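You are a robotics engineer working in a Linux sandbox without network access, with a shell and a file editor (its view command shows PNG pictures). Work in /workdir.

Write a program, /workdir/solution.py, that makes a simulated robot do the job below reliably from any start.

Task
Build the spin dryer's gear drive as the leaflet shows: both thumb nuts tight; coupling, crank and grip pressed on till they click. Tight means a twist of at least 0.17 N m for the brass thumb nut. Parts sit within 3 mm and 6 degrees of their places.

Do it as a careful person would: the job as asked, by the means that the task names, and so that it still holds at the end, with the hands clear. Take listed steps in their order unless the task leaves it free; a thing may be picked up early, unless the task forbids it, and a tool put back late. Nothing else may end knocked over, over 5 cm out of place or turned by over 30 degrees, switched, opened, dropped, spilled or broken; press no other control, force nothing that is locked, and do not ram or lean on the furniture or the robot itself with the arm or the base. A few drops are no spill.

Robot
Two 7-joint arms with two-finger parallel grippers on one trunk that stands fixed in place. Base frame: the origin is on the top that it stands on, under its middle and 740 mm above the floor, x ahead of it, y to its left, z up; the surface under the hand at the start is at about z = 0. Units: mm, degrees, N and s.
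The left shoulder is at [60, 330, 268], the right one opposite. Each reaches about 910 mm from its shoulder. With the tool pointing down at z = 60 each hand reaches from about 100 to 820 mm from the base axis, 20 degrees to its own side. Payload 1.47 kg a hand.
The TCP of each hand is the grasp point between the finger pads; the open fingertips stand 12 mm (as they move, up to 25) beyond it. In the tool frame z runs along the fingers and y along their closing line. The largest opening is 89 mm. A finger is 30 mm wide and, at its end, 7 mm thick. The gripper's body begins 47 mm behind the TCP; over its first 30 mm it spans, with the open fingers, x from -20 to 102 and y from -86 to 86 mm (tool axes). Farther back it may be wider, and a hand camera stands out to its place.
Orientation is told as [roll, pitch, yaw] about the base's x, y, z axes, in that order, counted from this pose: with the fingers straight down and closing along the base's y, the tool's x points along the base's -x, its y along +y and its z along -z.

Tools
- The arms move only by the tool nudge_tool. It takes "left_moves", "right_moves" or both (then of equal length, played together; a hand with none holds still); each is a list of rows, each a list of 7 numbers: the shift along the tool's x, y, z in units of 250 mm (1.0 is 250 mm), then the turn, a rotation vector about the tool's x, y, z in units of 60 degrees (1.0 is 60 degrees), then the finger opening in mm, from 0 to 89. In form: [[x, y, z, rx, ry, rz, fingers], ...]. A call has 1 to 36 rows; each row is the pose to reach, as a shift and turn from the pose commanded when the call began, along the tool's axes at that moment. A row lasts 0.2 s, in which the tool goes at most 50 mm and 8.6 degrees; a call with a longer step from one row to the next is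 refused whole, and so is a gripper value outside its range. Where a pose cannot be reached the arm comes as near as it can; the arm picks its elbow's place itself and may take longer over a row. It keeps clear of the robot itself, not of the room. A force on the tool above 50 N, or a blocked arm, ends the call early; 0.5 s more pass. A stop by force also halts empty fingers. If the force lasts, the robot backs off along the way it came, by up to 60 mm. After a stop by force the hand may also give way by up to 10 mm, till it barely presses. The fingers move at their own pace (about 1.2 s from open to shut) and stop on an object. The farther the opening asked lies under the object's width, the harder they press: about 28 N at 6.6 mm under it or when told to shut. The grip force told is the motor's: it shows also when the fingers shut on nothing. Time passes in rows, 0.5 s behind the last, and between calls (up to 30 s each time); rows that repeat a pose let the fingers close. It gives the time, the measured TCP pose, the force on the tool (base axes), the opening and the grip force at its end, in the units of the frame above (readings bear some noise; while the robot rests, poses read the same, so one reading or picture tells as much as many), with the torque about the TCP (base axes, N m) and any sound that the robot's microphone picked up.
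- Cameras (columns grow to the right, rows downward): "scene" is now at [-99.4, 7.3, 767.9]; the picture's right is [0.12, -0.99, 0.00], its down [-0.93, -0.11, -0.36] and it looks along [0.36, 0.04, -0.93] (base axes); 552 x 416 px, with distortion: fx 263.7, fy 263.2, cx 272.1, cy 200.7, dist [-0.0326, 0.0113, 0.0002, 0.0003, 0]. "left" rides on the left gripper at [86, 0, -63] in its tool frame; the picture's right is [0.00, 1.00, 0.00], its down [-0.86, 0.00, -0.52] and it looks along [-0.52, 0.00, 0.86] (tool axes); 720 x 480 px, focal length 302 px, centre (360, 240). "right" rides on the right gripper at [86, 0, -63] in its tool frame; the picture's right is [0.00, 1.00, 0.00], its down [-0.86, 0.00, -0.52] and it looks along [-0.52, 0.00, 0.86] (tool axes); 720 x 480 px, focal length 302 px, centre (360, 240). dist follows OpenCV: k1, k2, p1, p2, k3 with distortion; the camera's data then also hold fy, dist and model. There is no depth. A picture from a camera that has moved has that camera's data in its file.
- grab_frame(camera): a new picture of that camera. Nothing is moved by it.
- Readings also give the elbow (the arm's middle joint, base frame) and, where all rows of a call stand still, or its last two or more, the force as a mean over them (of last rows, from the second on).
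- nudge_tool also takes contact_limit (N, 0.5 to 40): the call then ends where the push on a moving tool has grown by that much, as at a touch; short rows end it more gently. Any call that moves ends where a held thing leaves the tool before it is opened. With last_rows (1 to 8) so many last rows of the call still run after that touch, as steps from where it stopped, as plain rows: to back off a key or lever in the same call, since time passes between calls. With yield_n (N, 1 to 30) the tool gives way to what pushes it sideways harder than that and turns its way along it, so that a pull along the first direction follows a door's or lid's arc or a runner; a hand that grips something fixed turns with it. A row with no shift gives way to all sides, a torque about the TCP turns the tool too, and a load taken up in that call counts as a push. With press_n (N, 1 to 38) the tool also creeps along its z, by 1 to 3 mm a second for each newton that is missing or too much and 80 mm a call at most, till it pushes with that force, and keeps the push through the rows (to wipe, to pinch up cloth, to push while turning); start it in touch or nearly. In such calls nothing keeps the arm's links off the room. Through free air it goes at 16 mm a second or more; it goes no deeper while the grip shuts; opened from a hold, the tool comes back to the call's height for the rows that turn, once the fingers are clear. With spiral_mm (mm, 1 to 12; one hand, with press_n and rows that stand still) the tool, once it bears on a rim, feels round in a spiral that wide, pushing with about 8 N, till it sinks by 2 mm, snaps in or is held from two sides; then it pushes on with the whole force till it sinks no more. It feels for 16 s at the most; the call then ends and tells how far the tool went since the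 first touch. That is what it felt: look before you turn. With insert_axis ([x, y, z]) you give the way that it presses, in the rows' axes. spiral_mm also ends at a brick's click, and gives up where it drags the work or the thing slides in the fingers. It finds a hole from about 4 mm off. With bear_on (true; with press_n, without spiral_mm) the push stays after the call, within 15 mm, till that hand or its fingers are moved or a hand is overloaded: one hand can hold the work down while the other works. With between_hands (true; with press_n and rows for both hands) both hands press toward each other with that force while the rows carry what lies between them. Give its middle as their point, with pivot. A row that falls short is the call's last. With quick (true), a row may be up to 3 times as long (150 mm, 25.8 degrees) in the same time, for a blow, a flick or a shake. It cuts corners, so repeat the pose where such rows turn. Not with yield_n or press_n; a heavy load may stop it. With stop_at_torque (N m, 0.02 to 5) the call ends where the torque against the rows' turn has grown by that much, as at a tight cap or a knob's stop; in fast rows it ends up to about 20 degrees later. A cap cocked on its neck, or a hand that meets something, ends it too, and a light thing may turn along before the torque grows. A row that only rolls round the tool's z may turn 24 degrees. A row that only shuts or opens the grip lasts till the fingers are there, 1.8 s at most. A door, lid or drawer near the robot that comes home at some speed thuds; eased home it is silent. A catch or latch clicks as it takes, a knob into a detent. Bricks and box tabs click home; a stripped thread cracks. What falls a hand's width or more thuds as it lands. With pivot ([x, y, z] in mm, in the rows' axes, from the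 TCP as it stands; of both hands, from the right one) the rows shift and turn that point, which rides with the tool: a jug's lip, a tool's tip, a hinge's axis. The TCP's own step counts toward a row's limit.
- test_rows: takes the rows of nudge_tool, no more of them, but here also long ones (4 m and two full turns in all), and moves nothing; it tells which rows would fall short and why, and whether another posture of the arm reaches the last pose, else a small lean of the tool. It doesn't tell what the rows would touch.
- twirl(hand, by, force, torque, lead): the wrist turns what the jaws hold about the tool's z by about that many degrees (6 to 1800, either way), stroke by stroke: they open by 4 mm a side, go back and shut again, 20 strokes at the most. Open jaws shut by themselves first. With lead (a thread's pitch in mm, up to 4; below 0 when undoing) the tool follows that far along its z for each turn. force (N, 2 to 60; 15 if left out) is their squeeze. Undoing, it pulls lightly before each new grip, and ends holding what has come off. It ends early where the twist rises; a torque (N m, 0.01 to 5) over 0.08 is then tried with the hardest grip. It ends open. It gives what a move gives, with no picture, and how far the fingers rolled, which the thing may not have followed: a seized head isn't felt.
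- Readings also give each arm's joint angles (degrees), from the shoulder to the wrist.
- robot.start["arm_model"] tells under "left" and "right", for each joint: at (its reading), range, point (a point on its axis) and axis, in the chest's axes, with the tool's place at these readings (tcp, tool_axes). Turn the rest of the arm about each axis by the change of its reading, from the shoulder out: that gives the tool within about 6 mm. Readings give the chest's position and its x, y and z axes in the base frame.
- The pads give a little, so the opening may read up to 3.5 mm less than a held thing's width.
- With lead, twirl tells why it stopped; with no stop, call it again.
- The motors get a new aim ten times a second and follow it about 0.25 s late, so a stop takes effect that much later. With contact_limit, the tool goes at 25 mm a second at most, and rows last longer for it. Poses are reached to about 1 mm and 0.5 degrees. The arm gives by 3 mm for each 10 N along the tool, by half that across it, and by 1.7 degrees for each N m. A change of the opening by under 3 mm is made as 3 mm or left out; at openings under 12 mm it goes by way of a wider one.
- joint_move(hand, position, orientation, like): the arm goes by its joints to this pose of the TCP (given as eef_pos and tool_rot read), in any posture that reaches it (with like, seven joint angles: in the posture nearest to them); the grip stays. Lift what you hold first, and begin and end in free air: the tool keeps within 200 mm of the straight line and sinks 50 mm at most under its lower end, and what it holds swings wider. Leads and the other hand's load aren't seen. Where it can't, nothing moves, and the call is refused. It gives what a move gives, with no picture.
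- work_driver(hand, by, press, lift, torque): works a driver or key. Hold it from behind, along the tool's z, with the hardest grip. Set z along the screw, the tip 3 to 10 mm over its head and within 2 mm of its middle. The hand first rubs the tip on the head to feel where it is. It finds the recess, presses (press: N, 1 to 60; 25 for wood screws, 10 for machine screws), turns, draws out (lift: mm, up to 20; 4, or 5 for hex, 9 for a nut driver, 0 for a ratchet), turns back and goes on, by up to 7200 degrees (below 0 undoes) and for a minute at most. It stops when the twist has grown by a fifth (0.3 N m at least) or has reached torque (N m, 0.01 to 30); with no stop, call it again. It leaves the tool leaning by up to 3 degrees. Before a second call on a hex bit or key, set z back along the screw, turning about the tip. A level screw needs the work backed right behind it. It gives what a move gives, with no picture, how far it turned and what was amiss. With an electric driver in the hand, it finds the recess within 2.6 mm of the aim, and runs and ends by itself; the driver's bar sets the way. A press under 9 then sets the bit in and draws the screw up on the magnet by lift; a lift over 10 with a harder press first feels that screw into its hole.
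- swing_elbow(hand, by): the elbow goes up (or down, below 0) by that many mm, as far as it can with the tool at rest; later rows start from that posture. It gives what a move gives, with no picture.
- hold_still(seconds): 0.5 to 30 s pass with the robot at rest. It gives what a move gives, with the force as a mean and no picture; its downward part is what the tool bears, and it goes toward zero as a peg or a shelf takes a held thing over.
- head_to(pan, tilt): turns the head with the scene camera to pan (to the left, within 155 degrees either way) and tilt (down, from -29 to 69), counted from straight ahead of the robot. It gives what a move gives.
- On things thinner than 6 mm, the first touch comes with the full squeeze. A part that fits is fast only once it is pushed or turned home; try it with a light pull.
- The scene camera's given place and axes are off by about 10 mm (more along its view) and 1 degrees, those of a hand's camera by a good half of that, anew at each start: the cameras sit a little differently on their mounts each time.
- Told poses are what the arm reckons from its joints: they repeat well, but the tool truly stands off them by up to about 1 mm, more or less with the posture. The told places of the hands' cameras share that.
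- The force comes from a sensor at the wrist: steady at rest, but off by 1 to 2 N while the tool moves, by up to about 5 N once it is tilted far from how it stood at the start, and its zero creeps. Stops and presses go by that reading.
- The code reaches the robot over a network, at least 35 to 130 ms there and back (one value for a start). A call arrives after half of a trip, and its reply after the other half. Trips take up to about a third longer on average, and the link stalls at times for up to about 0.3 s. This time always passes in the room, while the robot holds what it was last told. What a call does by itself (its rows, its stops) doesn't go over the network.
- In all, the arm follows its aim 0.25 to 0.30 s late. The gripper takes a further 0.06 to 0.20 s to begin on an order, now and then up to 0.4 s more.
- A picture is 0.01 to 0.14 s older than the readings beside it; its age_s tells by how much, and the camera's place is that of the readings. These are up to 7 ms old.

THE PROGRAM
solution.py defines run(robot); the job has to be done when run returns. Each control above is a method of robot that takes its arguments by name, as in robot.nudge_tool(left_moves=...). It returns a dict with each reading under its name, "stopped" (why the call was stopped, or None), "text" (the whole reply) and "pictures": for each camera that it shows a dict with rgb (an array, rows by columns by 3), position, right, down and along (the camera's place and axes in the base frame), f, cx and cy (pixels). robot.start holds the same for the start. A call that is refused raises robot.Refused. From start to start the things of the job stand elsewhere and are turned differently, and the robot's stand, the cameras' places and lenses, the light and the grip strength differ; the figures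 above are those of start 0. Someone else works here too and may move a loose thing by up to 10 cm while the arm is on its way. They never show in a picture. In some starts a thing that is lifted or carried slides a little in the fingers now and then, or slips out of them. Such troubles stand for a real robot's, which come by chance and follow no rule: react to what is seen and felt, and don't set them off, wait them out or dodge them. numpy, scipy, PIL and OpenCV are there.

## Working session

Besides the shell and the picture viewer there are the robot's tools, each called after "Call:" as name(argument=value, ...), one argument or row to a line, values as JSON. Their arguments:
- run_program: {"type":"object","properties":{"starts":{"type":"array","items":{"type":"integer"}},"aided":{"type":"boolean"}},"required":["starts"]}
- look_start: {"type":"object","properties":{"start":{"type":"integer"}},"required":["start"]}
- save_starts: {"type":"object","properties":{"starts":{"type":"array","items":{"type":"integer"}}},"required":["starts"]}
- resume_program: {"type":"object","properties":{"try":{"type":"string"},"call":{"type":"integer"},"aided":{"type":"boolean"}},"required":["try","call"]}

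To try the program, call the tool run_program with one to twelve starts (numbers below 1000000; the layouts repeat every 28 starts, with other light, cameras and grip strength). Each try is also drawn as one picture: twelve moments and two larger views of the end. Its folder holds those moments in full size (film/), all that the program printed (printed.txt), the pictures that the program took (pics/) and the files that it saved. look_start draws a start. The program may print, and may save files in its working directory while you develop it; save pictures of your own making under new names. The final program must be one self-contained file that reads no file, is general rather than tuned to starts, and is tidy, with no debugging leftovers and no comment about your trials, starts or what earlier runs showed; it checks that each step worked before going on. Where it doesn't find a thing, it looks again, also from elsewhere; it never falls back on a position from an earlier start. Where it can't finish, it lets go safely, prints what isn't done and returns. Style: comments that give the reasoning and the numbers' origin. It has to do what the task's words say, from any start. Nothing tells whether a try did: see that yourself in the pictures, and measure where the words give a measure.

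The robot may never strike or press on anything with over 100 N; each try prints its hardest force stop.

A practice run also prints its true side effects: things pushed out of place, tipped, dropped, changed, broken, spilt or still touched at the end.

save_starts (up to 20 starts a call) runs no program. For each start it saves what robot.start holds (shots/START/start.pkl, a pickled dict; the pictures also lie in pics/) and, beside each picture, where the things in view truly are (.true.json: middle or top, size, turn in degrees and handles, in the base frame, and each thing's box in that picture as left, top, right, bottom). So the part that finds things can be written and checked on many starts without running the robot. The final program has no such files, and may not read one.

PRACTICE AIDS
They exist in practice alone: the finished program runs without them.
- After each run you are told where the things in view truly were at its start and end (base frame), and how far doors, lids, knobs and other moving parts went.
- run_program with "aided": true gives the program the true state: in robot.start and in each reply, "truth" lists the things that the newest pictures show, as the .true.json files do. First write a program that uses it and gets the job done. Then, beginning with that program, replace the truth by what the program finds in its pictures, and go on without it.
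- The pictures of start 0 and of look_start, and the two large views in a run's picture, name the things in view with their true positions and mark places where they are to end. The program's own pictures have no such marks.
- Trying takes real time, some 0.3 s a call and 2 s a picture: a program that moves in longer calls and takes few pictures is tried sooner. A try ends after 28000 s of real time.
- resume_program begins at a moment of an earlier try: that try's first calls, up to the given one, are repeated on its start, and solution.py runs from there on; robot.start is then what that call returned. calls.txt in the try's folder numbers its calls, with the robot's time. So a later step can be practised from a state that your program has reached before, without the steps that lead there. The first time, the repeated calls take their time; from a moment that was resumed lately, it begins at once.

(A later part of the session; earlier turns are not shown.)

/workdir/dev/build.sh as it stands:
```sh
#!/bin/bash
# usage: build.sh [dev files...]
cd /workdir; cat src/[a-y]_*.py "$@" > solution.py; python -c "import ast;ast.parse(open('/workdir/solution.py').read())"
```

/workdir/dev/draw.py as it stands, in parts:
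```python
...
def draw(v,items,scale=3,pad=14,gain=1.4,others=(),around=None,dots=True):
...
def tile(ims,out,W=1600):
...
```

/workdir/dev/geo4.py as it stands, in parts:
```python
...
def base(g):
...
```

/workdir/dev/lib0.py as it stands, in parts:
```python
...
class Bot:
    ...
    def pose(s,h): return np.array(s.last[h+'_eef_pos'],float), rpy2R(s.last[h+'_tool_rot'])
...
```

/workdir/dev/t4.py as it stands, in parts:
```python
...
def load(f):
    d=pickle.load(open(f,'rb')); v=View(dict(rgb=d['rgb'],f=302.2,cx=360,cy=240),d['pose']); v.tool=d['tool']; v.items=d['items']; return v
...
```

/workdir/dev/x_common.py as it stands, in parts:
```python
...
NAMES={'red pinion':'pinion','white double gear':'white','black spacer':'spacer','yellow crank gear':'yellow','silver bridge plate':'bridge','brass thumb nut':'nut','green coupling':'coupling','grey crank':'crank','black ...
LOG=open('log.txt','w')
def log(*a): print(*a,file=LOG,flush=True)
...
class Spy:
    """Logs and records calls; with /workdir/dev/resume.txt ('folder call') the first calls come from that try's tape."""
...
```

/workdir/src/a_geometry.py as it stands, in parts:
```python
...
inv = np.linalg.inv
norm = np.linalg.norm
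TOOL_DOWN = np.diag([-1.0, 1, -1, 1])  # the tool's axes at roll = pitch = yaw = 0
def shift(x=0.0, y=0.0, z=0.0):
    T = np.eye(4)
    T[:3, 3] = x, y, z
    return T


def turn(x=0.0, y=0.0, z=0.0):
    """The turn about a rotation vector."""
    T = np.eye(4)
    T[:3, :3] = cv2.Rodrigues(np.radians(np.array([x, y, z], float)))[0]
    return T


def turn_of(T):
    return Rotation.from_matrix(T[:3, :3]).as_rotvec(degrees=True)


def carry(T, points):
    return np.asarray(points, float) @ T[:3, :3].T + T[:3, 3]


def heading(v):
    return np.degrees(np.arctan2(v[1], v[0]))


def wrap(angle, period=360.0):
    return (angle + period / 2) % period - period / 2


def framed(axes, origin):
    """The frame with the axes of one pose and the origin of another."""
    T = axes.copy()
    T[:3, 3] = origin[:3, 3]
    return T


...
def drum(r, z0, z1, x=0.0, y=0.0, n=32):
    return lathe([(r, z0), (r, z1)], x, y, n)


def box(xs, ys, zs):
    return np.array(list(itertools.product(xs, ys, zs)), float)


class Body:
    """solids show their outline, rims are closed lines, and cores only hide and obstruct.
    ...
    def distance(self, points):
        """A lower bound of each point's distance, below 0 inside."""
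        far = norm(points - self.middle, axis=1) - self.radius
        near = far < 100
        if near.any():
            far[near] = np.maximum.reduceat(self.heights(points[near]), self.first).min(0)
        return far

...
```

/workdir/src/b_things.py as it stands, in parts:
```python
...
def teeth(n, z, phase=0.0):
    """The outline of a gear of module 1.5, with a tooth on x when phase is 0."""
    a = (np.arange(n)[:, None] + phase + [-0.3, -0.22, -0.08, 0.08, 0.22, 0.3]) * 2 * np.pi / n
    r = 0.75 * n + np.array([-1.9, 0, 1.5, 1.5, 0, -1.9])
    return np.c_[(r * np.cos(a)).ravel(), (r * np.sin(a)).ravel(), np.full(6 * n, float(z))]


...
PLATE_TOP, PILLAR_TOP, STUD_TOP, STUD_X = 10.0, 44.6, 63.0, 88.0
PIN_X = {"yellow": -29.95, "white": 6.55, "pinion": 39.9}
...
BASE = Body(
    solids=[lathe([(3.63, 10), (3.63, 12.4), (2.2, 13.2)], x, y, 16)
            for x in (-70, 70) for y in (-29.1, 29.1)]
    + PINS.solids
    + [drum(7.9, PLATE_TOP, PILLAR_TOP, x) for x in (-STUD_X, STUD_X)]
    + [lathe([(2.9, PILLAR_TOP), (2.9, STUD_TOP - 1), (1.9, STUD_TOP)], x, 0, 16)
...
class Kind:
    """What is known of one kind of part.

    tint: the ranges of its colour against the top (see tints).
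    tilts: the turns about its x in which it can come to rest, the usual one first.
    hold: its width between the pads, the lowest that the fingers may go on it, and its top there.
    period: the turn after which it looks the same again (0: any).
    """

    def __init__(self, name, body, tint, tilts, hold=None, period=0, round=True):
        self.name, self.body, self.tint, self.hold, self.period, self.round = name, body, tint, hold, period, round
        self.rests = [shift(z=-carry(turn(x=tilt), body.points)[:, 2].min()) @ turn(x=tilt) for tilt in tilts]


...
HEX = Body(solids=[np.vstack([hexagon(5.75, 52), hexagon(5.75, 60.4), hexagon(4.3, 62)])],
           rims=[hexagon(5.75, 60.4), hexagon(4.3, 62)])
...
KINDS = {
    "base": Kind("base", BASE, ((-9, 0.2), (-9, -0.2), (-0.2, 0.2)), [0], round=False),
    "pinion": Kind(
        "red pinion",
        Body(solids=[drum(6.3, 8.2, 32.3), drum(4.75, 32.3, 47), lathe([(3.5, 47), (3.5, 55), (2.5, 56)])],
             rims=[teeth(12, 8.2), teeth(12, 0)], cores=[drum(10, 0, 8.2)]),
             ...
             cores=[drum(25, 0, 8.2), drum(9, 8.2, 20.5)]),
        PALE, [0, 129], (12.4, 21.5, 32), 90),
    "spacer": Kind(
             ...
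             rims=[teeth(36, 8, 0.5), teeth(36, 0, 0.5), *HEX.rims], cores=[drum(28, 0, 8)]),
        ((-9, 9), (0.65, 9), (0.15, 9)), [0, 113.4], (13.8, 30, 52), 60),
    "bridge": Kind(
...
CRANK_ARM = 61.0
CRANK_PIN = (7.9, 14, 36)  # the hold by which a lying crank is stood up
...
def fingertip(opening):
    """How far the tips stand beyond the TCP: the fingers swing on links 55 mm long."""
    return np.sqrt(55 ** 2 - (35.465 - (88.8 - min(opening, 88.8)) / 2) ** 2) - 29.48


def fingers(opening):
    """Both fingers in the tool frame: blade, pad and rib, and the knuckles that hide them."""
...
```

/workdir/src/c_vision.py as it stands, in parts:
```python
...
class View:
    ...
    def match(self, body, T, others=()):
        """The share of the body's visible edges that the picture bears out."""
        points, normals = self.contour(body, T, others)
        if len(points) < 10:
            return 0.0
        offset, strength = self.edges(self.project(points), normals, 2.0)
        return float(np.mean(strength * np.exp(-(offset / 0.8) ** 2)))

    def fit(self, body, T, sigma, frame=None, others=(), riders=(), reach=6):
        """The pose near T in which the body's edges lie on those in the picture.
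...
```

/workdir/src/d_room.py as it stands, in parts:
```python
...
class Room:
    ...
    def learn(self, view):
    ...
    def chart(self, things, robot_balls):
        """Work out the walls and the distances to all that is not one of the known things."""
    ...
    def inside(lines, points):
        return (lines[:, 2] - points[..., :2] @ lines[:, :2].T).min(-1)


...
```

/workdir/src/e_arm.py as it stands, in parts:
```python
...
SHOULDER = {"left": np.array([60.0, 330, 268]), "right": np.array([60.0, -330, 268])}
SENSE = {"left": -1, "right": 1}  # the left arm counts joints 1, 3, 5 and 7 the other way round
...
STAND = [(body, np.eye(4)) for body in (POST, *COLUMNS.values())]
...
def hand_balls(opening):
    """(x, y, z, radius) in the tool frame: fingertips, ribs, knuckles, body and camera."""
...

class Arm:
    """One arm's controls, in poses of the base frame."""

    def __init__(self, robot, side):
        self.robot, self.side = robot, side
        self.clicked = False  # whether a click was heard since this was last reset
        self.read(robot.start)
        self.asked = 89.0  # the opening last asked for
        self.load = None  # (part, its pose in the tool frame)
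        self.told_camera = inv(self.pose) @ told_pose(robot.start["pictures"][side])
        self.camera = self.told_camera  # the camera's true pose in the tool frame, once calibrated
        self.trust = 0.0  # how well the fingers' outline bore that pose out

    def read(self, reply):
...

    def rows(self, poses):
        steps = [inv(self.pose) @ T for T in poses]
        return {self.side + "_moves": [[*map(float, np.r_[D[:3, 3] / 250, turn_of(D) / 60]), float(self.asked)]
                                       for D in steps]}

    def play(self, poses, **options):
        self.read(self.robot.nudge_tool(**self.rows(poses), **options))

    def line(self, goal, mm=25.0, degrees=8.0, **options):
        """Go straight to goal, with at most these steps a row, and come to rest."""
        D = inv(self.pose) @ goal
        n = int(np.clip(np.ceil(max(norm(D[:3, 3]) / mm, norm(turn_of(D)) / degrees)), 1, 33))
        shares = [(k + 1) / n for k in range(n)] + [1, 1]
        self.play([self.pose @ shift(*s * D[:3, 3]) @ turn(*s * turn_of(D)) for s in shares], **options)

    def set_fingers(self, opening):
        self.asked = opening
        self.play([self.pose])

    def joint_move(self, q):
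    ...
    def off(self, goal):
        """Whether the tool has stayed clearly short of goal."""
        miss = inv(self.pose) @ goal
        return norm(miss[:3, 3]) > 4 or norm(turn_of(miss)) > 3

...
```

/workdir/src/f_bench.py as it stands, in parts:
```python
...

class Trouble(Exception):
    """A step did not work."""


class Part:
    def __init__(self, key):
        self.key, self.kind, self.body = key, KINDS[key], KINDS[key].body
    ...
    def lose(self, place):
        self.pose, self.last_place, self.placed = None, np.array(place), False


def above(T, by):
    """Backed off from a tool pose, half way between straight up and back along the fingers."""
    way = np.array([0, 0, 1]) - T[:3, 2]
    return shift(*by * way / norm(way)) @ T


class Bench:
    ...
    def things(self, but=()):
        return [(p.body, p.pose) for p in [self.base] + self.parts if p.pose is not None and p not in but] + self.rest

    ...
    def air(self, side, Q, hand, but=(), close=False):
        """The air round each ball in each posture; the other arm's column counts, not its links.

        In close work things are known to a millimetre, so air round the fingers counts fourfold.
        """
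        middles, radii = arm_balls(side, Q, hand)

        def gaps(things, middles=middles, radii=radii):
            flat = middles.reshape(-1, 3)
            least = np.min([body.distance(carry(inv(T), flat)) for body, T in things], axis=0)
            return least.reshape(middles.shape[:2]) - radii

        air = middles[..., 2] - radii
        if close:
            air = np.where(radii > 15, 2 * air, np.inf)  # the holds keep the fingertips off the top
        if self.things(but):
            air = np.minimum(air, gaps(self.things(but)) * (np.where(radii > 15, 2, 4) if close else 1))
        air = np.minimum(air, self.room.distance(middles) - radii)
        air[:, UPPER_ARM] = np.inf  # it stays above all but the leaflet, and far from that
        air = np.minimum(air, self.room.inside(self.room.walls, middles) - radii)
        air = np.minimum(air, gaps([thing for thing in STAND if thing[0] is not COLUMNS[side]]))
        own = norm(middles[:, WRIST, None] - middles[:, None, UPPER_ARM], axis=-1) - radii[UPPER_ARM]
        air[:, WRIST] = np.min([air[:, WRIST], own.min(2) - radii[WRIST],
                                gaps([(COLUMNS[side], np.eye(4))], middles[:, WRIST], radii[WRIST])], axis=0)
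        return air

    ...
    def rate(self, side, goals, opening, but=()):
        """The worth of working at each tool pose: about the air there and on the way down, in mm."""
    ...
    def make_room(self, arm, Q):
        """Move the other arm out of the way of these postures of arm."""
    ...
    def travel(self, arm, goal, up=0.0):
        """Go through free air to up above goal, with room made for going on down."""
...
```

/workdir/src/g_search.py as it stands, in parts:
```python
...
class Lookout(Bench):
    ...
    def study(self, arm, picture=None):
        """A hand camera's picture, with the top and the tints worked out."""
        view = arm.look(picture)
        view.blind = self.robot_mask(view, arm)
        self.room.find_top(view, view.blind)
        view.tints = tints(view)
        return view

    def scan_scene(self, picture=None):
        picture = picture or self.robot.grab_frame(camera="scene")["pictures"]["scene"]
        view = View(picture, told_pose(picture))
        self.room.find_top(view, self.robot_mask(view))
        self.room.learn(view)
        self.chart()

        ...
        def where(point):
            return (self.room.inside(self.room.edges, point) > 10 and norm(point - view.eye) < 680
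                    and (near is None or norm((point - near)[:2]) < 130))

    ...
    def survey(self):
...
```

```bash
cd /workdir && python - <<'EOF'
import re
def sub(f,a,b,n=1):
    s=open(f).read(); assert s.count(a)>=1,(f,a); open(f,'w').write(s.replace(a,b,n))
f='src/b_things.py'
sub(f,'''    period: the turn after which it looks the same again (0: any).
    """

    def __init__(self, name, body, tint, tilts, hold=None, period=0, round=True):
        self.name, self.body, self.tint, self.hold, self.period, self.round = name, body, tint, hold, period, round
''','''    pitch: the turn from one of its teeth to the next.
    mark: a piece of it that has another pitch, and after how many teeth the two agree again.
    """

    def __init__(self, name, body, tint, tilts, hold=None, pitch=0, mark=None, round=True):
        self.name, self.body, self.tint, self.hold = name, body, tint, hold
        self.pitch, self.mark, self.round = pitch, mark, round
''')
sub(f,"PALE, [0, 129], (12.4, 21.5, 32), 90),","PALE, [0, 129], (12.4, 21.5, 32), 11.25, (Body(rims=[teeth(12, 20.5)], cores=[drum(6.2, 20.5, 32)]), 8)),")
sub(f,"(13.8, 30, 52), 60),","(13.8, 30, 52), 10, (HEX, 6)),")
f='src/f_bench.py'
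sub(f,'''class Trouble(Exception):
    """A step did not work."""


''','')
sub(f,'''        air = middles[..., 2] - radii
        if close:
            air = np.where(radii > 15, 2 * air, np.inf)  # the holds keep the fingertips off the top
''','''        air = middles[..., 2] - radii
        # The holds keep the fingertips off the top; on the way, a part may have been put anywhere.
        air = np.where(radii > 15, 2 * air, np.inf) if close else air - 40
''')
f='src/e_arm.py'
sub(f,'''class Arm:
''','''class Trouble(Exception):
    """A step did not work."""


class Arm:
''')
sub(f,'''    def rows(self, poses):
        steps = [inv(self.pose) @ T for T in poses]
        return {self.side + "_moves": [[*map(float, np.r_[D[:3, 3] / 250, turn_of(D) / 60]), float(self.asked)]
                                       for D in steps]}

    def play(self, poses, **options):
        self.read(self.robot.nudge_tool(**self.rows(poses), **options))
''','''    def play(self, poses, openings=None, **options):
        """One row for each pose; the fingers stay as asked, or take these openings."""
        openings = openings or [self.asked] * len(poses)
        steps = [inv(self.pose) @ T for T in poses]
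        rows = [np.r_[D[:3, 3] / 250, turn_of(D) / 60, opening].round(6).tolist()
                for D, opening in zip(steps, openings)]
        self.asked = openings[-1]
        self.read(self.robot.nudge_tool(**{self.side + "_moves": rows}, **options))
''')
sub(f,'''    def set_fingers(self, opening):
        self.asked = opening
        self.play([self.pose])
''','''    def go(self, goal, **options):
        """The same, where nothing ought to be in the way."""
        self.line(goal, **options)
        if self.stopped or self.off(goal):
            raise Trouble(f"the {self.side} hand did not get there: {self.stopped}")

    def set_fingers(self, opening):
        self.play([self.pose], [opening])
''')
sub(f,'''        self.load = None  # (part, its pose in the tool frame)
''','''        self.load = None  # (part, its pose in the tool frame)
        self.clear_z = None  # while the hand is down at its work: the height that it came from
''')
f='src/a_geometry.py'
sub(f,'''def wrap(''','''def tilt(T):
    return np.degrees(np.arccos(np.clip(T[2, 2], -1, 1)))


def wrap(''')
f='src/b_things.py'
sub(f,"carry(turn(x=tilt), body.points)[:, 2].min()) @ turn(x=tilt) for tilt in tilts]","carry(turn(x=a), body.points)[:, 2].min()) @ turn(x=a) for a in tilts]")
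EOF
cat > src/h_handling.py <<'EOF'

# ---------------------------------------------------------------------------------------------
# Taking parts up and setting them down
# ---------------------------------------------------------------------------------------------

def rest_for(part, G):
    """How a part that is held at G can be set down: upright, or else on its side."""
    back = -G[:3, 2]
    if back[2] > 0.3:  # the hand leans by less than 72 degrees
        return np.eye(4)
    return shift(z=part.kind.hold[0] / 2) @ turn(y=-90) @ turn(z=-heading(back))


def grasps(part):
    """(width, tool pose in the part's frame, drawback) of the ways to take a part as it lies."""
    (width, low, top), at = part.kind.hold, 0.0
    if tilt(part.pose) < 10:
        ways = itertools.product(range(0, 360, 15 if part.kind.round else 180), (0, -25, 25, -45, 45))
    else:
        if part.key == "crank":
            (width, low, top), at = CRANK_PIN, CRANK_ARM
        # The fingers close level and across the part's axis, which for a lying part is along its x.
        sides = range(0, 360, 30) if tilt(part.pose) > 170 else (90, 270)
        ways = [(side, heading((part.pose @ turn(z=side))[2, [2, 0]]) + lean)
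                for side in sides for lean in range(-70, 71, 7)]
    tip = fingertip(width)
    slides = box(np.arange(-20, 21), [0], np.arange(-10, 30, 0.5) - tip)
    corners = slides[:, None] + box((-12, 12), [0], (tip - 4, tip - 50))  # rounded by 4 mm
    axis = np.linspace([at, 0, low], [at, 0, top], 40)
    for side, lean in ways:
        F = shift(at, 0, (low + top) / 2) @ turn(z=side) @ turn(y=lean) @ TOOL_DOWN
        rest = rest_for(part, F)
        if rest[2, 2] < 0.5 and tilt(part.pose) < 170:
            continue
        # Slide the fingers in their plane till the pads cover the most of the hold's length.
        free = (carry(part.pose @ F, corners)[..., 2].min(1) >= 5.5) & (
            carry(rest @ F, corners)[..., 2].min(1) >= (low + 3.99 if rest[2, 2] > 0.5 else 5.5))
        x, _, z = np.moveaxis(carry(inv(F), axis) - slides[:, None], -1, 0)
        cover = ((abs(x) < 12) & (z < tip - 2) & (z > tip - 45)).mean(1) * free
        k = np.argmax(cover - 0.005 * abs(slides[:, 0]))
        if cover[k] > 0.25:
            # Beside the white gear, the spacer has to be held by the pads' edge.
            for aside in (0, -7, 7) if part.key == "spacer" and lean == 0 else (0,):
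                yield width, F @ shift(*slides[k]) @ shift(aside), 8 * (1 - cover[k]) + abs(wrap(lean)) / 30


def true_spin(view, kind, T, others):
    """Turn a toothed part about its axis till its teeth fit the picture, and then its mark."""
    fits = [view.fit(kind.body, T @ turn(z=a), [1, 1, 0, 0, 0, 4], others=others, reach=3)
            for a in np.arange(0, kind.pitch - 1, min(kind.pitch / 3, 12))]
    T = max(fits, key=lambda U: view.match(kind.body, U, others))
    if kind.mark:
        mark, count = kind.mark
        T = max((T @ turn(z=k * kind.pitch) for k in range(count)), key=lambda U: view.match(mark, U, others))
    return T


class Handler(Lookout):
    THERE = 0.33  # the least share of its edges by which a part is known again from close by

    def come_over(self, arm, goal):
        self.travel(arm, goal, self.RISE)
        arm.clear_z = arm.pose[2, 3]

    def leave(self, arm):
        """Rise from the work; an empty hand lets go of whatever it is shut on."""
        if arm.clear_z is not None:
            if not arm.load and arm.asked == 0:
                arm.set_fingers(arm.opening + 8)
            arm.line(above(arm.pose, max(arm.clear_z - arm.pose[2, 3], 0)), mm=15)
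            arm.clear_z = None
        self.feel_load(arm)

    def feel_load(self, arm):
        if arm.load and arm.opening < 3:
            part, arm.load = arm.load[0], None
            part.lose(arm.pose[:3, 3])
            part.fallen = True
            raise Trouble(f"the {part.kind.name} slipped out of the fingers")

    def find_again(self, view, part, reach):
        """Measure a part anew from close by; if it isn't there, it is lost."""
        others, T = self.things([part]), part.pose
        T = view.fit(part.body, T, [3, 3, 0, 0, 0, 4], shift(*carry(T, part.body.middle)), others, reach=reach)
        if part.kind.pitch and tilt(T) < 10:
            T = true_spin(view, part.kind, T, others)
        if view.match(part.body, T, others) < self.THERE:
            self.mirages.append((part.key, part.pose[:3, 3]))
            part.lose(part.pose[:3, 3])
            raise Trouble(f"the {part.kind.name} is not where it was")
        part.pose = T

    def reach_for(self, arm, part, goal, opening, reaches=(10, 6)):
        """Bring the hand to goal by a part, corrected by a look from above and one from there."""
        arm.set_fingers(opening)
        self.come_over(arm, goal)
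        for reach in reaches:
            before = part.pose
            self.find_again(arm.look(), part, reach)
            spins_freely = part.kind.round and abs(before[2, 2]) > 0.98
            goal = (framed(before, part.pose) if spins_freely else part.pose) @ inv(before) @ goal
            arm.go(goal, mm=5, contact_limit=8)

    def take(self, arm, part, G, width):
        self.reach_for(arm, part, part.pose @ G, width + 16)
        arm.set_fingers(0)
        if not -3.5 < arm.opening - width < 2:  # the pads give a little
            raise Trouble(f"the fingers missed the {part.kind.name}")
        # Shutting has pushed the part to the middle between the pads.
        T = arm.pose @ shift(y=-(inv(arm.pose) @ part.pose @ shift(*G[:2, 3]))[1, 3]) @ inv(arm.pose) @ part.pose
        view = arm.look()
        T = view.fit(part.body, T, [1, 1, 0, 0, 0, 2], shift(*arm.pose[:3, 3]), self.things([part]), reach=4)
        arm.load = part, inv(view.tool) @ T
        part.lose(T[:3, 3])
        self.leave(arm)

    def regard_load(self, arm, view):
        """Measure how the part sits in the fingers, for it may have slid."""
        part, held = arm.load
        T = view.tool @ held
        T = view.fit(part.body, T, [0.5, 0.2, 0.5, 0, 0.5, 1], framed(view.tool, T), reach=4)
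        if tilt(inv(view.tool @ held) @ T) < 2:
            T = framed(view.tool @ held, T)
        arm.load = part, inv(view.tool) @ T
        return T

    def spots(self, part, sides):
        """Poses on the top, free all round and in easy reach of these arms."""
        cells = self.room.cells[::6, ::6].reshape(-1, 3) + [0, 0, 8]
        low = np.min([body.distance(carry(inv(T), cells)) for body, T in self.things([part])], axis=0)
        tall = np.min([self.room.distance(cells), 2 * self.room.inside(self.room.edges, cells)]
                      + [body.distance(cells) for body, _ in STAND], axis=0)
        worth = (np.minimum(low - part.body.radius, 60) + np.minimum(tall, 150) / 2
                 - norm(cells - self.base.pose[:3, 3], axis=1) / 50)
        for side in sides:
            worth -= np.maximum(abs(norm((cells - SHOULDER[side])[:, :2], axis=1) - 470) - 150, 0)
        poses = []
        for _ in range(3):
            best = cells[np.argmax(worth)]
            worth[norm(cells - best, axis=1) < 70] = -np.inf
            poses += [shift(*best[:2]) @ turn(z=a) @ shift(*-part.body.middle[:2]) for a in range(0, 360, 36)]
        return poses

    def set_down(self, arm, next_side):
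        """Stand the load where the arm of next_side can take it from straight above."""
        part, held = arm.load
        places = [T @ rest_for(part, inv(held)) for T in self.spots(part, {arm.side, next_side})]
        worth = self.rate(arm.side, [T @ inv(held) for T in places], arm.opening + 16)
        if worth.max() <= 0:
            raise Trouble(f"there is no place for the {part.kind.name}")
        place = places[np.argmax(worth)]
        self.come_over(arm, place @ inv(held))
        arm.go(shift(z=20) @ place @ inv(held), mm=5, contact_limit=6)
        self.regard_load(arm, arm.look())
        goal = place @ inv(arm.load[1])
        arm.go(shift(z=6) @ goal, mm=4, degrees=4, contact_limit=6)
        arm.line(shift(z=-4) @ goal, mm=1.5, contact_limit=3)
        self.feel_load(arm)
        if arm.pose[2, 3] - goal[2, 3] > 4:
            raise Trouble(f"something is under the {part.kind.name}")
        part.pose, arm.load = place, None
        arm.set_fingers(arm.opening + 16)
        self.leave(arm)
EOF
cat > src/i_fitting.py <<'EOF'

# ---------------------------------------------------------------------------------------------
# Building the drive
# ---------------------------------------------------------------------------------------------

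# For each part, from the stack of measured heights: x and z of its seat on the base (the grip's on
# the crank), how far above that its pin ends, and how far above it a light push may leave it.
SEATS = {
    "pinion": (PIN_X["pinion"], 12, 24, 2.5),
    "white": (PIN_X["white"], 12, 32.5, 2.5),
    "spacer": (PIN_X["yellow"], PLATE_TOP, 30, 2.5),
    "yellow": (PIN_X["yellow"], 23, 17, 2.5),
    "bridge": (0, PILLAR_TOP, 40.5, 2.5),
    "nut": (STUD_X, 52, 11, 8),  # its thread takes 6 mm above the bridge
    "coupling": (PIN_X["pinion"], 59, 9, 8.5),
    "crank": (PIN_X["yellow"], 75, 10, 6),
    "grip": (CRANK_ARM, 12.5, 25, 15),
}
PRESSED = {"coupling": 16, "crank": 12.2, "grip": 37.6}  # and the height on which to press them
MESHES = {"white": ("pinion", 0), "yellow": ("white", 0.5)}  # its 12-toothed mate, its own phase


class Fitter(Handler):
    def part(self, key):
        return next(p for p in self.parts if p.key == key)

    def spin(self, T):
        return heading((inv(self.base.pose) @ T)[:, 0])

    def seat(self, part):
        x, z = SEATS[part.key][:2]
        host = self.part("crank") if part.key == "grip" else self.base
        return host.pose @ shift(-x if part is self.part("nut") else x, 0, z)

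    def spins(self, part):
        """The turns on its seat with which a part goes on."""
        if part.key in MESHES:
            # The mate stands towards +x: where it shows a tooth, this gear has to show a gap.
            mate, phase = MESHES[part.key]
            mate_teeth = (self.spin(self.part(mate).pose) - 180) / 30
            return (np.arange(round(360 / part.kind.pitch)) + 0.5 - mate_teeth - phase) * part.kind.pitch
        if part.key == "crank":
            return [180 + wrap(self.spin(self.part("yellow").pose), 60)]
        return range(0, 360, 15) if part.kind.round else [0]

    def rate_mounting(self, side, part, holds, width, most=36):
        """The worth of mounting a part, for each of these tool poses in its frame and each spin."""
        spins = self.spins(part)
        spins = spins[::max(1, len(spins) // most)]
        goals = [self.seat(part) @ turn(z=a) @ G for G in holds for a in spins]
        return self.rate(side, goals, width + 8, [part]).reshape(len(holds), -1)

    def fit_arm(self, part):
        """The side whose arm can mount a part best, and the worth that is good enough for that."""
        model = Part(part.key)
        model.pose = shift(z=100)
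        holds = [G for _, G, _ in grasps(model) if G[2, 2] < -0.99 and abs(G[1, 0]) < 0.01]
        best = {side: self.rate_mounting(side, part, holds, part.kind.hold[0], 12).max() for side in self.arms}
        side = max(best, key=best.get)
        if best[side] <= 0:
            raise Trouble(f"no hand can get to the {part.kind.name}'s place")
        return side, min(8, 0.7 * best[side])

    def pick(self, part, fit_side, enough):
        """Take a part so that it can be mounted as it is held, or else so that it can be set down better."""
        ways = list(grasps(part))
        if not ways:
            raise Trouble(f"the {part.kind.name} lies so that it can't be taken")
        width, holds, drawbacks = ways[0][0], np.array([way[1] for way in ways]), np.array([way[2] for way in ways])
        taking = {side: self.rate(side, part.pose @ holds, width + 16, [part]) for side in self.arms}
        choices = []
        for side, worth in taking.items():
            plumb = np.nonzero((worth >= enough) & (holds[:, 2, 2] < -0.99))[0]
            if len(plumb):
                mounting = self.rate_mounting(side, part, holds[plumb], width, 6).max(1)
                choices += [(min(worth[k], m) + (worth[k] + m) / 10, side, k) for k, m in zip(plumb, mounting) if m >= enough]
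        if not choices:
            for side, worth in taking.items():
                places = self.spots(part, {side, fit_side})
                for k in [k for k in np.argsort(drawbacks - worth)[:12] if worth[k] > 0]:
                    setting = self.rate(side, places @ rest_for(part, holds[k]) @ holds[k], width + 16, [part]).max()
                    if setting > 0:
                        choices.append((min(worth[k], setting) - drawbacks[k], side, k))
        if not choices:
            raise Trouble(f"no hand can get at the {part.kind.name}")
        _, side, k = max(choices)
        self.take(self.arms[side], part, holds[k], width)

    def regard_base(self, view, hiding=()):
        """Measure the base, and with it what is on it, as this arm in this posture sees it."""
        placed = [p for p in self.parts if p.placed]
        T = view.fit(BASE, self.base.pose, [2, 2, 0.3, 0, 0, 0.5], others=hiding,
                     riders=[(p.body, p.pose) for p in placed], reach=10)
        for p in placed + [self.base]:
            p.pose = T @ inv(self.base.pose) @ p.pose

    def mount(self, arm, spin):
        part, (_, _, entry, slack) = arm.load[0], SEATS[arm.load[0].key]

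        def goal():
            return self.seat(part) @ turn(z=spin) @ inv(arm.load[1])

        self.come_over(arm, goal())
        arm.go(shift(z=entry + 12) @ goal(), mm=5, contact_limit=6)
        view = arm.look()
        hiding = [(part.body, self.regard_load(arm, view))]
        self.regard_base(view, hiding)
        if part.key == "grip":
            crank = self.part("crank")
            crank.pose = view.fit(crank.body, crank.pose, [0.7, 0.7, 0, 0, 0, 3], others=hiding)
        arm.go(shift(z=entry + 3) @ goal(), mm=2, degrees=4, contact_limit=6)
        arm.clicked = False
        self.insert(arm, goal()[2, 3], slack)
        if part.key == "crank":  # the leaflet has it point over the nut; the gears turn with it
            self.twist(arm, np.linspace(0, wrap(180 - self.spin(arm.pose @ arm.load[1])), 12).clip(-45, 45), repeat=2)
        # Above about 20 N a part slides in the fingers.
        for force in (14, 19) if part.key in PRESSED else ():
            if not arm.clicked:
                arm.play([arm.pose] * 8, press_n=force)
        self.feel_load(arm)
        part.pose = framed(turn(z=heading((arm.pose @ arm.load[1])[:, 0])), self.seat(part))
        part.placed, arm.load = True, None
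        arm.set_fingers(arm.opening + 8)
        self.leave(arm)
        self.inspect(arm, part)

    def twist(self, arm, angles, repeat=0, **options):
        """Turn the load about its own axis."""
        held = arm.load[1]
        arm.play([arm.pose @ held @ turn(z=a) @ inv(held) for a in [*angles] + [angles[-1]] * repeat], **options)

    def insert(self, arm, seat_z, slack):
        """Lower the load onto its pin, feeling for the pin and for the gaps between teeth."""
        part = arm.load[0]
        swing = {"white": 7, "yellow": 6, "bridge": 1, "crank": 14}.get(part.key, 4)  # over half a tooth
        for way in ("lower", "spiral", "twist") * 2:
            if way == "lower":
                arm.line(shift(z=seat_z - 3 - arm.pose[2, 3]) @ arm.pose, mm=2, contact_limit=4)
            elif way == "spiral":
                arm.play([arm.pose] * 3, press_n=8, spiral_mm=2)
            else:
                self.twist(arm, swing * np.sin(np.linspace(0, 2 * np.pi, 25)), press_n=5)
            self.feel_load(arm)
            # The arm gives by 0.3 mm for each newton, which its readings don't show.
            if arm.pose[2, 3] - seat_z < slack or arm.clicked:
                return
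        raise Trouble(f"the {part.kind.name} won't go on")

    def inspect(self, arm, part):
        """See from above that a part is on its pin, and how far above its seat."""
        view = arm.look()
        part.placed = False
        self.regard_base(view, [(part.body, part.pose)])
        others, seat = self.things([part]), self.seat(part)
        fits = [view.fit(part.body, framed(part.pose, seat @ shift(z=up)), [0.4, 0.4, 3, 0, 0, 3], others=others, reach=4)
                for up in (0, 3, 6, 9)]
        T = max(fits, key=lambda U: view.match(part.body, U, others))
        if view.match(part.body, T, others) < self.THERE:
            part.lose(T[:3, 3])
            part.fallen = True
            raise Trouble(f"the {part.kind.name} is not on its pin")
        part.pose, height = T, T[2, 3] - seat[2, 3]
        if height > SEATS[part.key][3]:
            raise Trouble(f"the {part.kind.name} sits too high")
        part.placed = True
        part.done = arm.clicked if part.key in PRESSED else part.key != "nut"
        return height

    def best_hand(self, part, goals, opening):
        worth = {side: self.rate(side, goals, opening, [part]) for side in self.arms}
        # A hand that is over the part already may as well stay as it is.
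        _, side, k = max((w - min(norm(self.arms[side].pose - above(goals[k], self.RISE)), 30) / 10, side, k)
                         for side in worth for k, w in enumerate(worth[side]))
        if worth[side][k] <= 0:
            raise Trouble(f"no hand can get to the {part.kind.name}")
        return self.arms[side], goals[k]

    def press(self, part):
        """Press a part home with the shut fingertips, which lie across one of the coupling's dogs."""
        goals = [part.pose @ turn(z=a) @ shift(z=PRESSED[part.key] + 4 + fingertip(0)) @ TOOL_DOWN
                 for a in range(30, 360, 60)]
        arm, goal = self.best_hand(part, goals, 0)
        self.reach_for(arm, part, goal, 0, reaches=[10])
        arm.clicked = False
        arm.line(shift(z=-10) @ arm.pose, mm=1.5, contact_limit=4)
        for force in (25, 32, 38):
            if not arm.clicked:
                arm.play([arm.pose] * 8, press_n=force)
        self.leave(arm)
        self.inspect(arm, part)
        if not part.done:
            raise Trouble(f"the {part.kind.name} has not clicked")

    def free_rolls(self, arm, nut, opening):
        """The ends of the longest stroke, of up to 168 degrees, that wrist and room allow."""
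        rolls = np.arange(-168, 169, 12)
        Q = arm.joints + np.outer(SENSE[arm.side] * rolls, np.eye(7)[6])
        free = (abs(Q[:, 6]) < 165) & (self.air(arm.side, Q, hand_balls(opening), [nut], close=True).min(1) > 4)
        first = rolls[~free & (rolls < 0)].max(initial=-180) + 12
        last = rolls[~free & (rolls > 0)].min(initial=180) - 12
        stroke = min(last - first, 168)
        if stroke < 36:
            raise Trouble("there is no room to turn the nut")
        first = np.clip(-stroke // 2, first, last - stroke)
        self.make_room(arm, Q[(rolls >= first) & (rolls <= first + stroke)])
        return first, first + stroke

    def screw(self, nut):
        """Run a nut down stroke by stroke, then tighten it slowly against the wrist's reading."""
        width, low, _ = nut.kind.hold
        goals = [nut.pose @ turn(z=a) @ shift(z=low + fingertip(width)) @ TOOL_DOWN for a in range(0, 360, 15)]
        arm, goal = self.best_hand(nut, goals, width + 9)
        self.reach_for(arm, nut, goal, width + 9)
        roll, (first, last) = 0, self.free_rolls(arm, nut, width + 9)
        to_go, push = nut.pose[2, 3] - self.seat(nut)[2, 3], 0.6  # mm; the push makes about 2 N

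        def grip_anew(back, rise):
            shares = np.linspace(0, 1, int(np.ceil(abs(back) / 24)) + 1).tolist() + [1] * 3
            arm.play([arm.pose @ shift(z=-s * rise) @ turn(z=s * back) for s in shares], [width + 9] * (len(shares) - 1) + [0])
            if arm.stopped or abs(arm.opening - width) > 3:
                raise Trouble(f"the fingers lost the nut: {arm.stopped}")

        def stroke(angle, step, down, torque):
            start, shares = arm.pose, np.linspace(0, 1, int(np.ceil(angle / step)) + 1)[1:].tolist() + [1]
            arm.play([start @ shift(z=s * down) @ turn(z=s * angle) for s in shares], stop_at_torque=torque)
            return (heading((inv(start) @ arm.pose)[:, 0]) + 6) % 360 - 6

        for k in range(int(360 * (to_go + 3) / (last - first)) + 1):  # the thread's pitch is 1 mm
            grip_anew(first - roll, push if k else 0)
            roll = first + stroke(last - first, 24, (last - first) / 360 + push, 0.15)
            if arm.stopped:
                break
        for _ in range(4):
            grip_anew(first - roll, 0)
            slack = arm.torque[2]
            roll = first + stroke(min(last - first, 66), 2, 0, 0.26)
            if arm.torque[2] - slack > 0.21:
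                break
        else:
            raise Trouble("the nut does not get tight")
        self.leave(arm)
        nut.done = self.inspect(arm, nut) < 2
        if not nut.done:
            raise Trouble("the nut binds before it is down")

    def advance(self, part):
        """Do whatever comes next for this part."""
        arm = next((arm for arm in self.arms.values() if arm.load), None)
        if part.placed:
            return self.screw(part) if part.key == "nut" else self.press(part)
        if part.pose is None and not arm:
            return self.search([self.study(one) for one in self.arms.values()
                                if part.last_place is not None and norm(one.pose[:3, 3] - part.last_place) < 300])
        fit_side, enough = self.fit_arm(part)
        if not arm:
            return self.pick(part, fit_side, enough)
        G = inv(arm.load[1])
        worth = self.rate_mounting(arm.side, part, [G], arm.opening)[0]
        if tilt(G) > 168 and worth.max() >= 0.8 * enough:
            self.mount(arm, self.spins(part)[np.argmax(worth)])
        else:
            self.set_down(arm, fit_side)

    def recover(self):
        for arm in self.arms.values():
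            try:
                self.leave(arm)
            except Trouble as trouble:
                print(trouble)

    def build(self):
        self.survey()
        for part in self.parts:
            for _ in range(24):
                try:
                    self.advance(part)
                except (Trouble, self.robot.Refused) as trouble:
                    print(trouble)
                    self.recover()
                if part.done:
                    break
            else:
                raise Trouble(f"gave up on the {part.kind.name}")
EOF
cat > dev/x3.py <<'EOF'

import traceback
exec(open('/workdir/dev/draw.py').read())
def show(T): return 'None' if T is None else f'{T[:3,3].round(1)} y{heading(T[:,0]):.1f} t{tilt(T):.1f}'
N=[0]
def save(b,v,items,name,others=()):
    name=f'{b.robot.n:03d}_{name}'
    try: tile([draw(v,items,3,20,others=others),draw(v,items,3,20,others=others,dots=False)],name+'.png')
    except Exception as e: log('draw',e)
    pickle.dump(dict(rgb=v.rgb,pose=v.pose,tool=v.tool,items=[T for _,T in items],opening=[a.opening for a in b.arms.values()],all=[(p.key,p.pose,p.placed) for p in [b.base]+b.parts]),open(name+'.pkl','wb'))
def truth(b,part,T):
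    if not b.robot.truth or T is None: return ''
    c=carry(T,part.body.points); c=(c.min(0)+c.max(0))/2
    ts=[t for t in b.robot.truth if NAMES.get(t['name'])==part.key]
    if not ts: return 'TRUTH unseen'
    t=min(ts,key=lambda t:norm(np.array(t['centre'])-c))
    return f"TRUTH d{(c-np.array(t['centre'])).round(1)} y{t['yaw']} t{t['tilt']} z{t['foot_top_z']}"
_look=Arm.look
def look(s,picture=None):
    s.view=_look(s,picture); return s.view
Arm.look=look
_print=print
def print(*a,**k):
    _print(*a,**k)
    if 'file' not in k: _print('!!',*a,file=LOG,flush=True)
class Dev(Fitter):
    def find_again(s,view,part,reach):
        T0=part.pose
        try: super().find_again(view,part,reach)
        finally:
            T=T0 if part.pose is None else part.pose; o=s.things([part])
            log('  seen',part.key,show(part.pose),'d',(T-T0)[:2,3].round(1),'m%.2f'%view.match(part.body,T,o),truth(s,part,T)); save(s,view,[(part.body,T)],part.key+'_seen',o)
            if part.kind.mark and part.pose is not None: log('   mark',np.array([view.match(part.kind.mark[0],T@turn(z=k*part.kind.pitch),o) for k in range(part.kind.mark[1])]))
    def take(s,arm,part,G,width):
        log('TAKE',part.key,arm.side,G[:3,3].round(1),'lean %.0f'%(180-tilt(G)),'rate %.1f'%s.rate(arm.side,[part.pose@G],width+16,[part])[0],'cpu %.0f'%time.process_time())
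        super().take(arm,part,G,width); h=arm.load[1]; T=arm.view.tool@h
        log('  held',h[:3,3].round(1),'m%.2f'%arm.view.match(part.body,T),truth(s,part,T)); save(s,arm.view,[(part.body,T)],part.key+'_shut')
    def regard_load(s,arm,view):
        part,h0=arm.load
        try: T=super().regard_load(arm,view)
        except Trouble: save(s,view,[(part.body,view.tool@h0)],part.key+'_loadbad'); log(truth(s,part,view.tool@h0)); raise
        log('  load',arm.load[1][:3,3].round(1),turn_of(arm.load[1]@inv(h0)).round(1),'m%.2f'%view.match(part.body,T),truth(s,part,T)); save(s,view,[(part.body,T)],part.key+'_load'); return T
    def regard_base(s,view,hiding=()):
        super().regard_base(view,hiding); log('  base',show(s.base.pose),'m%.2f'%view.match(BASE,s.base.pose,[*hiding,*s.things([s.base])]))
    def mount(s,arm,spin):
        part=arm.load[0]; log('MOUNT',part.key,'spin %.0f'%spin,'rate %.1f'%s.rate(arm.side,[s.seat(part)@turn(z=spin)@inv(arm.load[1])],arm.opening+8)[0]); super().mount(arm,spin)
    def insert(s,arm,z,slack):
        p=arm.pose; log('  insert to z %.1f'%z); super().insert(arm,z,slack); log('  gap %.1f'%(arm.pose[2,3]-z),'side',(arm.pose-p)[:2,3].round(1))
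    def set_down(s,arm,side): log('SETDOWN',arm.load[0].key,side); super().set_down(arm,side)
    def inspect(s,arm,part):
        T0=part.pose
        try: return super().inspect(arm,part)
        finally:
            T=T0 if part.pose is None else part.pose; o=s.things([part])
            log('  INSPECT',part.key,show(inv(s.seat(part))@T),'m%.2f'%arm.view.match(part.body,T,o),truth(s,part,T)); save(s,arm.view,[(part.body,T)],part.key+'_after',o)
    def screw(s,nut): log('SCREW'); super().screw(nut)
    def press(s,part): log('PRESS',part.key); super().press(part)
    def search(s,views=()):
        log('SEARCH'); super().search(views); log('  found',' '.join(p.key+str(p.pose[:2,3].round())+('' if tilt(p.pose)<5 else 't%.0f'%tilt(p.pose)) for p in [s.base]+s.parts if p.pose is not None and not p.placed))
def run(robot):
    robot=Spy(robot); b=Dev(robot)
    try: b.build()
    except Exception: print(traceback.format_exc()[-900:])
    print('done:',sum(p.done for p in b.parts),'cpu %.0f'%time.process_time(),'trust',np.array([a.trust for a in b.arms.values()]))
EOF
dev/build.sh dev/x_common.py dev/x3.py
cat > dev/p1.py <<'EOF'
# offline planning test on start 0's known poses
exec(open('/workdir/dev/dv.py').read())
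class R:
    class Refused(Exception): pass
R.start=pickle.load(open('/workdir/shots/0/start.pkl','rb'))
b=Fitter(R); b.scan_scene(R.start['pictures']['scene'])
for s,a in b.arms.items(): b.room.learn(b.study(a,R.start['pictures'][s]))
b.base.pose=shift(208.3,191.8)@turn(z=-91)
P=[(353,390),(301,188),(138,193),(235,381),None,(102,18),(140,134),(328,47),None,None]
for p,x in zip(b.parts,P):
    if x: p.pose=shift(*x)
b.parts[4].pose=shift(215,-46,14)@turn(z=-96); b.parts[8].pose=shift(23.5,151)@turn(z=-100)@KINDS['crank'].rests[0]; b.parts[9].pose=shift(275,-213)@turn(z=12.8)@KINDS['grip'].rests[0]
b.chart()
def take(arm,part,G,w): print('   take',arm.side,G[:3,3],'lean',round(180-tilt(G)),'world',round(180-tilt(part.pose@G)),b.rate(arm.side,[part.pose@G],w+16,[part]))
b.take=take
for p in b.parts:
    t=time.time()
    try:
        fs=b.fit_arm(p); print(p.key,fs,len(list(grasps(p)))); b.pick(p,*fs)
    except Trouble as e: print(e)
    print('   %.1fs'%(time.time()-t)); p.pose=b.seat(p)@turn(z=b.spins(p)[0]); p.placed=True
EOF
python dev/p1.py
```

```text
pinion ('right', 8) 120
   take left [-0.55 -0.55 42.62] lean 25 world 25 [18.37]
   1.5s
white ('right', 8) 120
   take right [ 0.   0.  47.2] lean 0 world 0 [25.54]
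   1.2s
spacer ('right', 8) 168
   take right [ 7.   -0.   28.92] lean 0 world 0 [23.42]
   1.3s
yellow ('right', 8) 120
   take left [ 2.19 -8.18 57.96] lean 45 world 45 [12.83]
   1.4s
bridge ('right', 8) 10
   take right [ 0.    0.   22.06] lean 0 world 0 [13.5]
   0.1s
nut ('right', 8) 120
   take right [-0.01  0.   31.63] lean 25 world 25 [17.89]
   1.6s
nut ('right', 8) 120
   take right [ 0.    0.   28.41] lean 0 world 0 [19.21]
   1.1s
coupling ('right', 8) 120
   take right [ 0.    0.   28.49] lean 0 world 0 [18.69]
   1.1s
crank ('right', 8) 16
no hand can get at the grey crank
   0.1s
grip ('right', 8) 16
no hand can get at the black crank grip
   0.5s
```

```bash
cd /workdir && cat >> dev/p1.py <<'EOF'
for i,T in ((8,shift(23.5,151)@turn(z=-100)@KINDS['crank'].rests[0]),(9,shift(275,-213)@turn(z=12.8)@KINDS['grip'].rests[0])):
    p=b.parts[i]; p.pose=T; p.placed=False
    for w,G,d in grasps(p):
        W=T@G; pl=b.spots(p,{'right'})
        print(p.key,G[:3,3],'lean %.0f world %.0f cam %.2f d %.1f'%(180-tilt(G),180-tilt(W),W[2,0],d),[b.rate(s,[W],w+16,[p])[0].round() for s in b.arms],[b.rate(s,pl@G,w+16,[p]).max().round() for s in b.arms])
    print([q[:2,3] for q in pl[::10]])
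EOF
python dev/p1.py | tail -34
```

```text
crank [ 61.   -21.25  37.44] lean 69 world 21 cam 0.36 d 7.3 [np.float64(-20.0), np.float64(-20.0)] [np.float64(-74.0), np.float64(-74.0)]
crank [ 61.   -21.39  38.64] lean 62 world 28 cam 0.47 d 7.7 [np.float64(-22.0), np.float64(-22.0)] [np.float64(-48.0), np.float64(-48.0)]
crank [ 61.   -21.54  40.08] lean 55 world 35 cam 0.57 d 7.6 [np.float64(-18.0), np.float64(-18.0)] [np.float64(-20.0), np.float64(-20.0)]
crank [ 61.   -20.58  42.19] lean 48 world 42 cam 0.67 d 7.4 [np.float64(-9.0), np.float64(-9.0)] [np.float64(11.0), np.float64(11.0)]
crank [ 61.   -20.27  42.22] lean 41 world 49 cam 0.75 d 6.8 [np.float64(-3.0), np.float64(-3.0)] [np.float64(26.0), np.float64(26.0)]
crank [ 61.   -18.57  43.59] lean 34 world 56 cam 0.83 d 6.1 [np.float64(-6.0), np.float64(-6.0)] [np.float64(26.0), np.float64(26.0)]
crank [ 61.   -17.27  43.47] lean 27 world 63 cam 0.89 d 5.3 [np.float64(-19.0), np.float64(-19.0)] [np.float64(26.0), np.float64(26.0)]
crank [ 61.   -15.31  43.68] lean 20 world 70 cam 0.94 d 4.5 [np.float64(-38.0), np.float64(-38.0)] [np.float64(26.0), np.float64(26.0)]
crank [ 61.   -15.31  43.68] lean 20 world 70 cam -0.94 d 4.5 [np.float64(-104.0), np.float64(-104.0)] [np.float64(26.0), np.float64(24.0)]
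crank [ 61.   -17.27  43.47] lean 27 world 63 cam -0.89 d 5.3 [np.float64(-76.0), np.float64(-76.0)] [np.float64(26.0), np.float64(25.0)]
crank [ 61.   -18.57  43.59] lean 34 world 56 cam -0.83 d 6.1 [np.float64(-49.0), np.float64(-49.0)] [np.float64(26.0), np.float64(24.0)]
crank [ 61.   -20.27  42.22] lean 41 world 49 cam -0.75 d 6.8 [np.float64(-20.0), np.float64(-20.0)] [np.float64(22.0), np.float64(26.0)]
crank [ 61.   -20.58  42.19] lean 48 world 42 cam -0.67 d 7.4 [np.float64(-9.0), np.float64(-9.0)] [np.float64(24.0), np.float64(26.0)]
crank [ 61.   -21.54  40.08] lean 55 world 35 cam -0.57 d 7.6 [np.float64(-18.0), np.float64(-18.0)] [np.float64(23.0), np.float64(24.0)]
crank [ 61.   -21.39  38.64] lean 62 world 28 cam -0.47 d 7.7 [np.float64(-22.0), np.float64(-22.0)] [np.float64(15.0), np.float64(18.0)]
crank [ 61.   -21.25  37.44] lean 69 world 21 cam -0.36 d 7.3 [np.float64(-20.0), np.float64(-20.0)] [np.float64(9.0), np.float64(6.0)]
[array([211.1, -30. ]), array([-88.9, 180. ]), array([ 301.1, -150. ])]
grip [ 0.   13.33 43.58] lean 20 world 70 cam -0.94 d 4.3 [np.float64(-999.0), np.float64(-206.0)] [np.float64(26.0), np.float64(26.0)]
grip [ 0.   15.35 43.6 ] lean 27 world 63 cam -0.89 d 5.1 [np.float64(-999.0), np.float64(-183.0)] [np.float64(26.0), np.float64(25.0)]
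grip [ 0.   16.74 43.95] lean 34 world 56 cam -0.83 d 6.1 [np.float64(-999.0), np.float64(-166.0)] [np.float64(26.0), np.float64(23.0)]
grip [ 0.   18.13 43.83] lean 41 world 49 cam -0.75 d 7.0 [np.float64(-999.0), np.float64(-141.0)] [np.float64(26.0), np.float64(26.0)]
grip [ 0.   19.02 42.97] lean 48 world 42 cam -0.67 d 7.4 [np.float64(-999.0), np.float64(-119.0)] [np.float64(23.0), np.float64(26.0)]
grip [ 0.   19.57 41.86] lean 55 world 35 cam -0.57 d 7.6 [np.float64(-999.0), np.float64(-99.0)] [np.float64(20.0), np.float64(22.0)]
grip [ 0.   20.19 39.76] lean 62 world 28 cam -0.47 d 7.5 [np.float64(-999.0), np.float64(-83.0)] [np.float64(18.0), np.float64(18.0)]
grip [ 0.   19.31 38.34] lean 69 world 21 cam -0.36 d 5.7 [np.float64(-999.0), np.float64(-76.0)] [np.float64(9.0), np.float64(4.0)]
grip [ 0.   19.31 38.34] lean 69 world 21 cam 0.36 d 5.7 [np.float64(-999.0), np.float64(-76.0)] [np.float64(-72.0), np.float64(-72.0)]
grip [ 0.   20.19 39.76] lean 62 world 28 cam 0.47 d 7.5 [np.float64(-999.0), np.float64(-83.0)] [np.float64(-46.0), np.float64(-46.0)]
grip [ 0.   19.57 41.86] lean 55 world 35 cam 0.57 d 7.6 [np.float64(-999.0), np.float64(-99.0)] [np.float64(-16.0), np.float64(-16.0)]
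grip [ 0.   19.02 42.97] lean 48 world 42 cam 0.67 d 7.4 [np.float64(-999.0), np.float64(-119.0)] [np.float64(13.0), np.float64(13.0)]
grip [ 0.   18.13 43.83] lean 41 world 49 cam 0.75 d 7.0 [np.float64(-999.0), np.float64(-141.0)] [np.float64(26.0), np.float64(26.0)]
grip [ 0.   16.74 43.95] lean 34 world 56 cam 0.83 d 6.1 [np.float64(-999.0), np.float64(-166.0)] [np.float64(26.0), np.float64(26.0)]
grip [ 0.   15.35 43.6 ] lean 27 world 63 cam 0.89 d 5.1 [np.float64(-999.0), np.float64(-999.0)] [np.float64(26.0), np.float64(26.0)]
grip [ 0.   13.33 43.58] lean 20 world 70 cam 0.94 d 4.3 [np.float64(-999.0), np.float64(-999.0)] [np.float64(26.0), np.float64(26.0)]
[array([240.,   0.]), array([270., -90.]), array([-60., 180.])]
```

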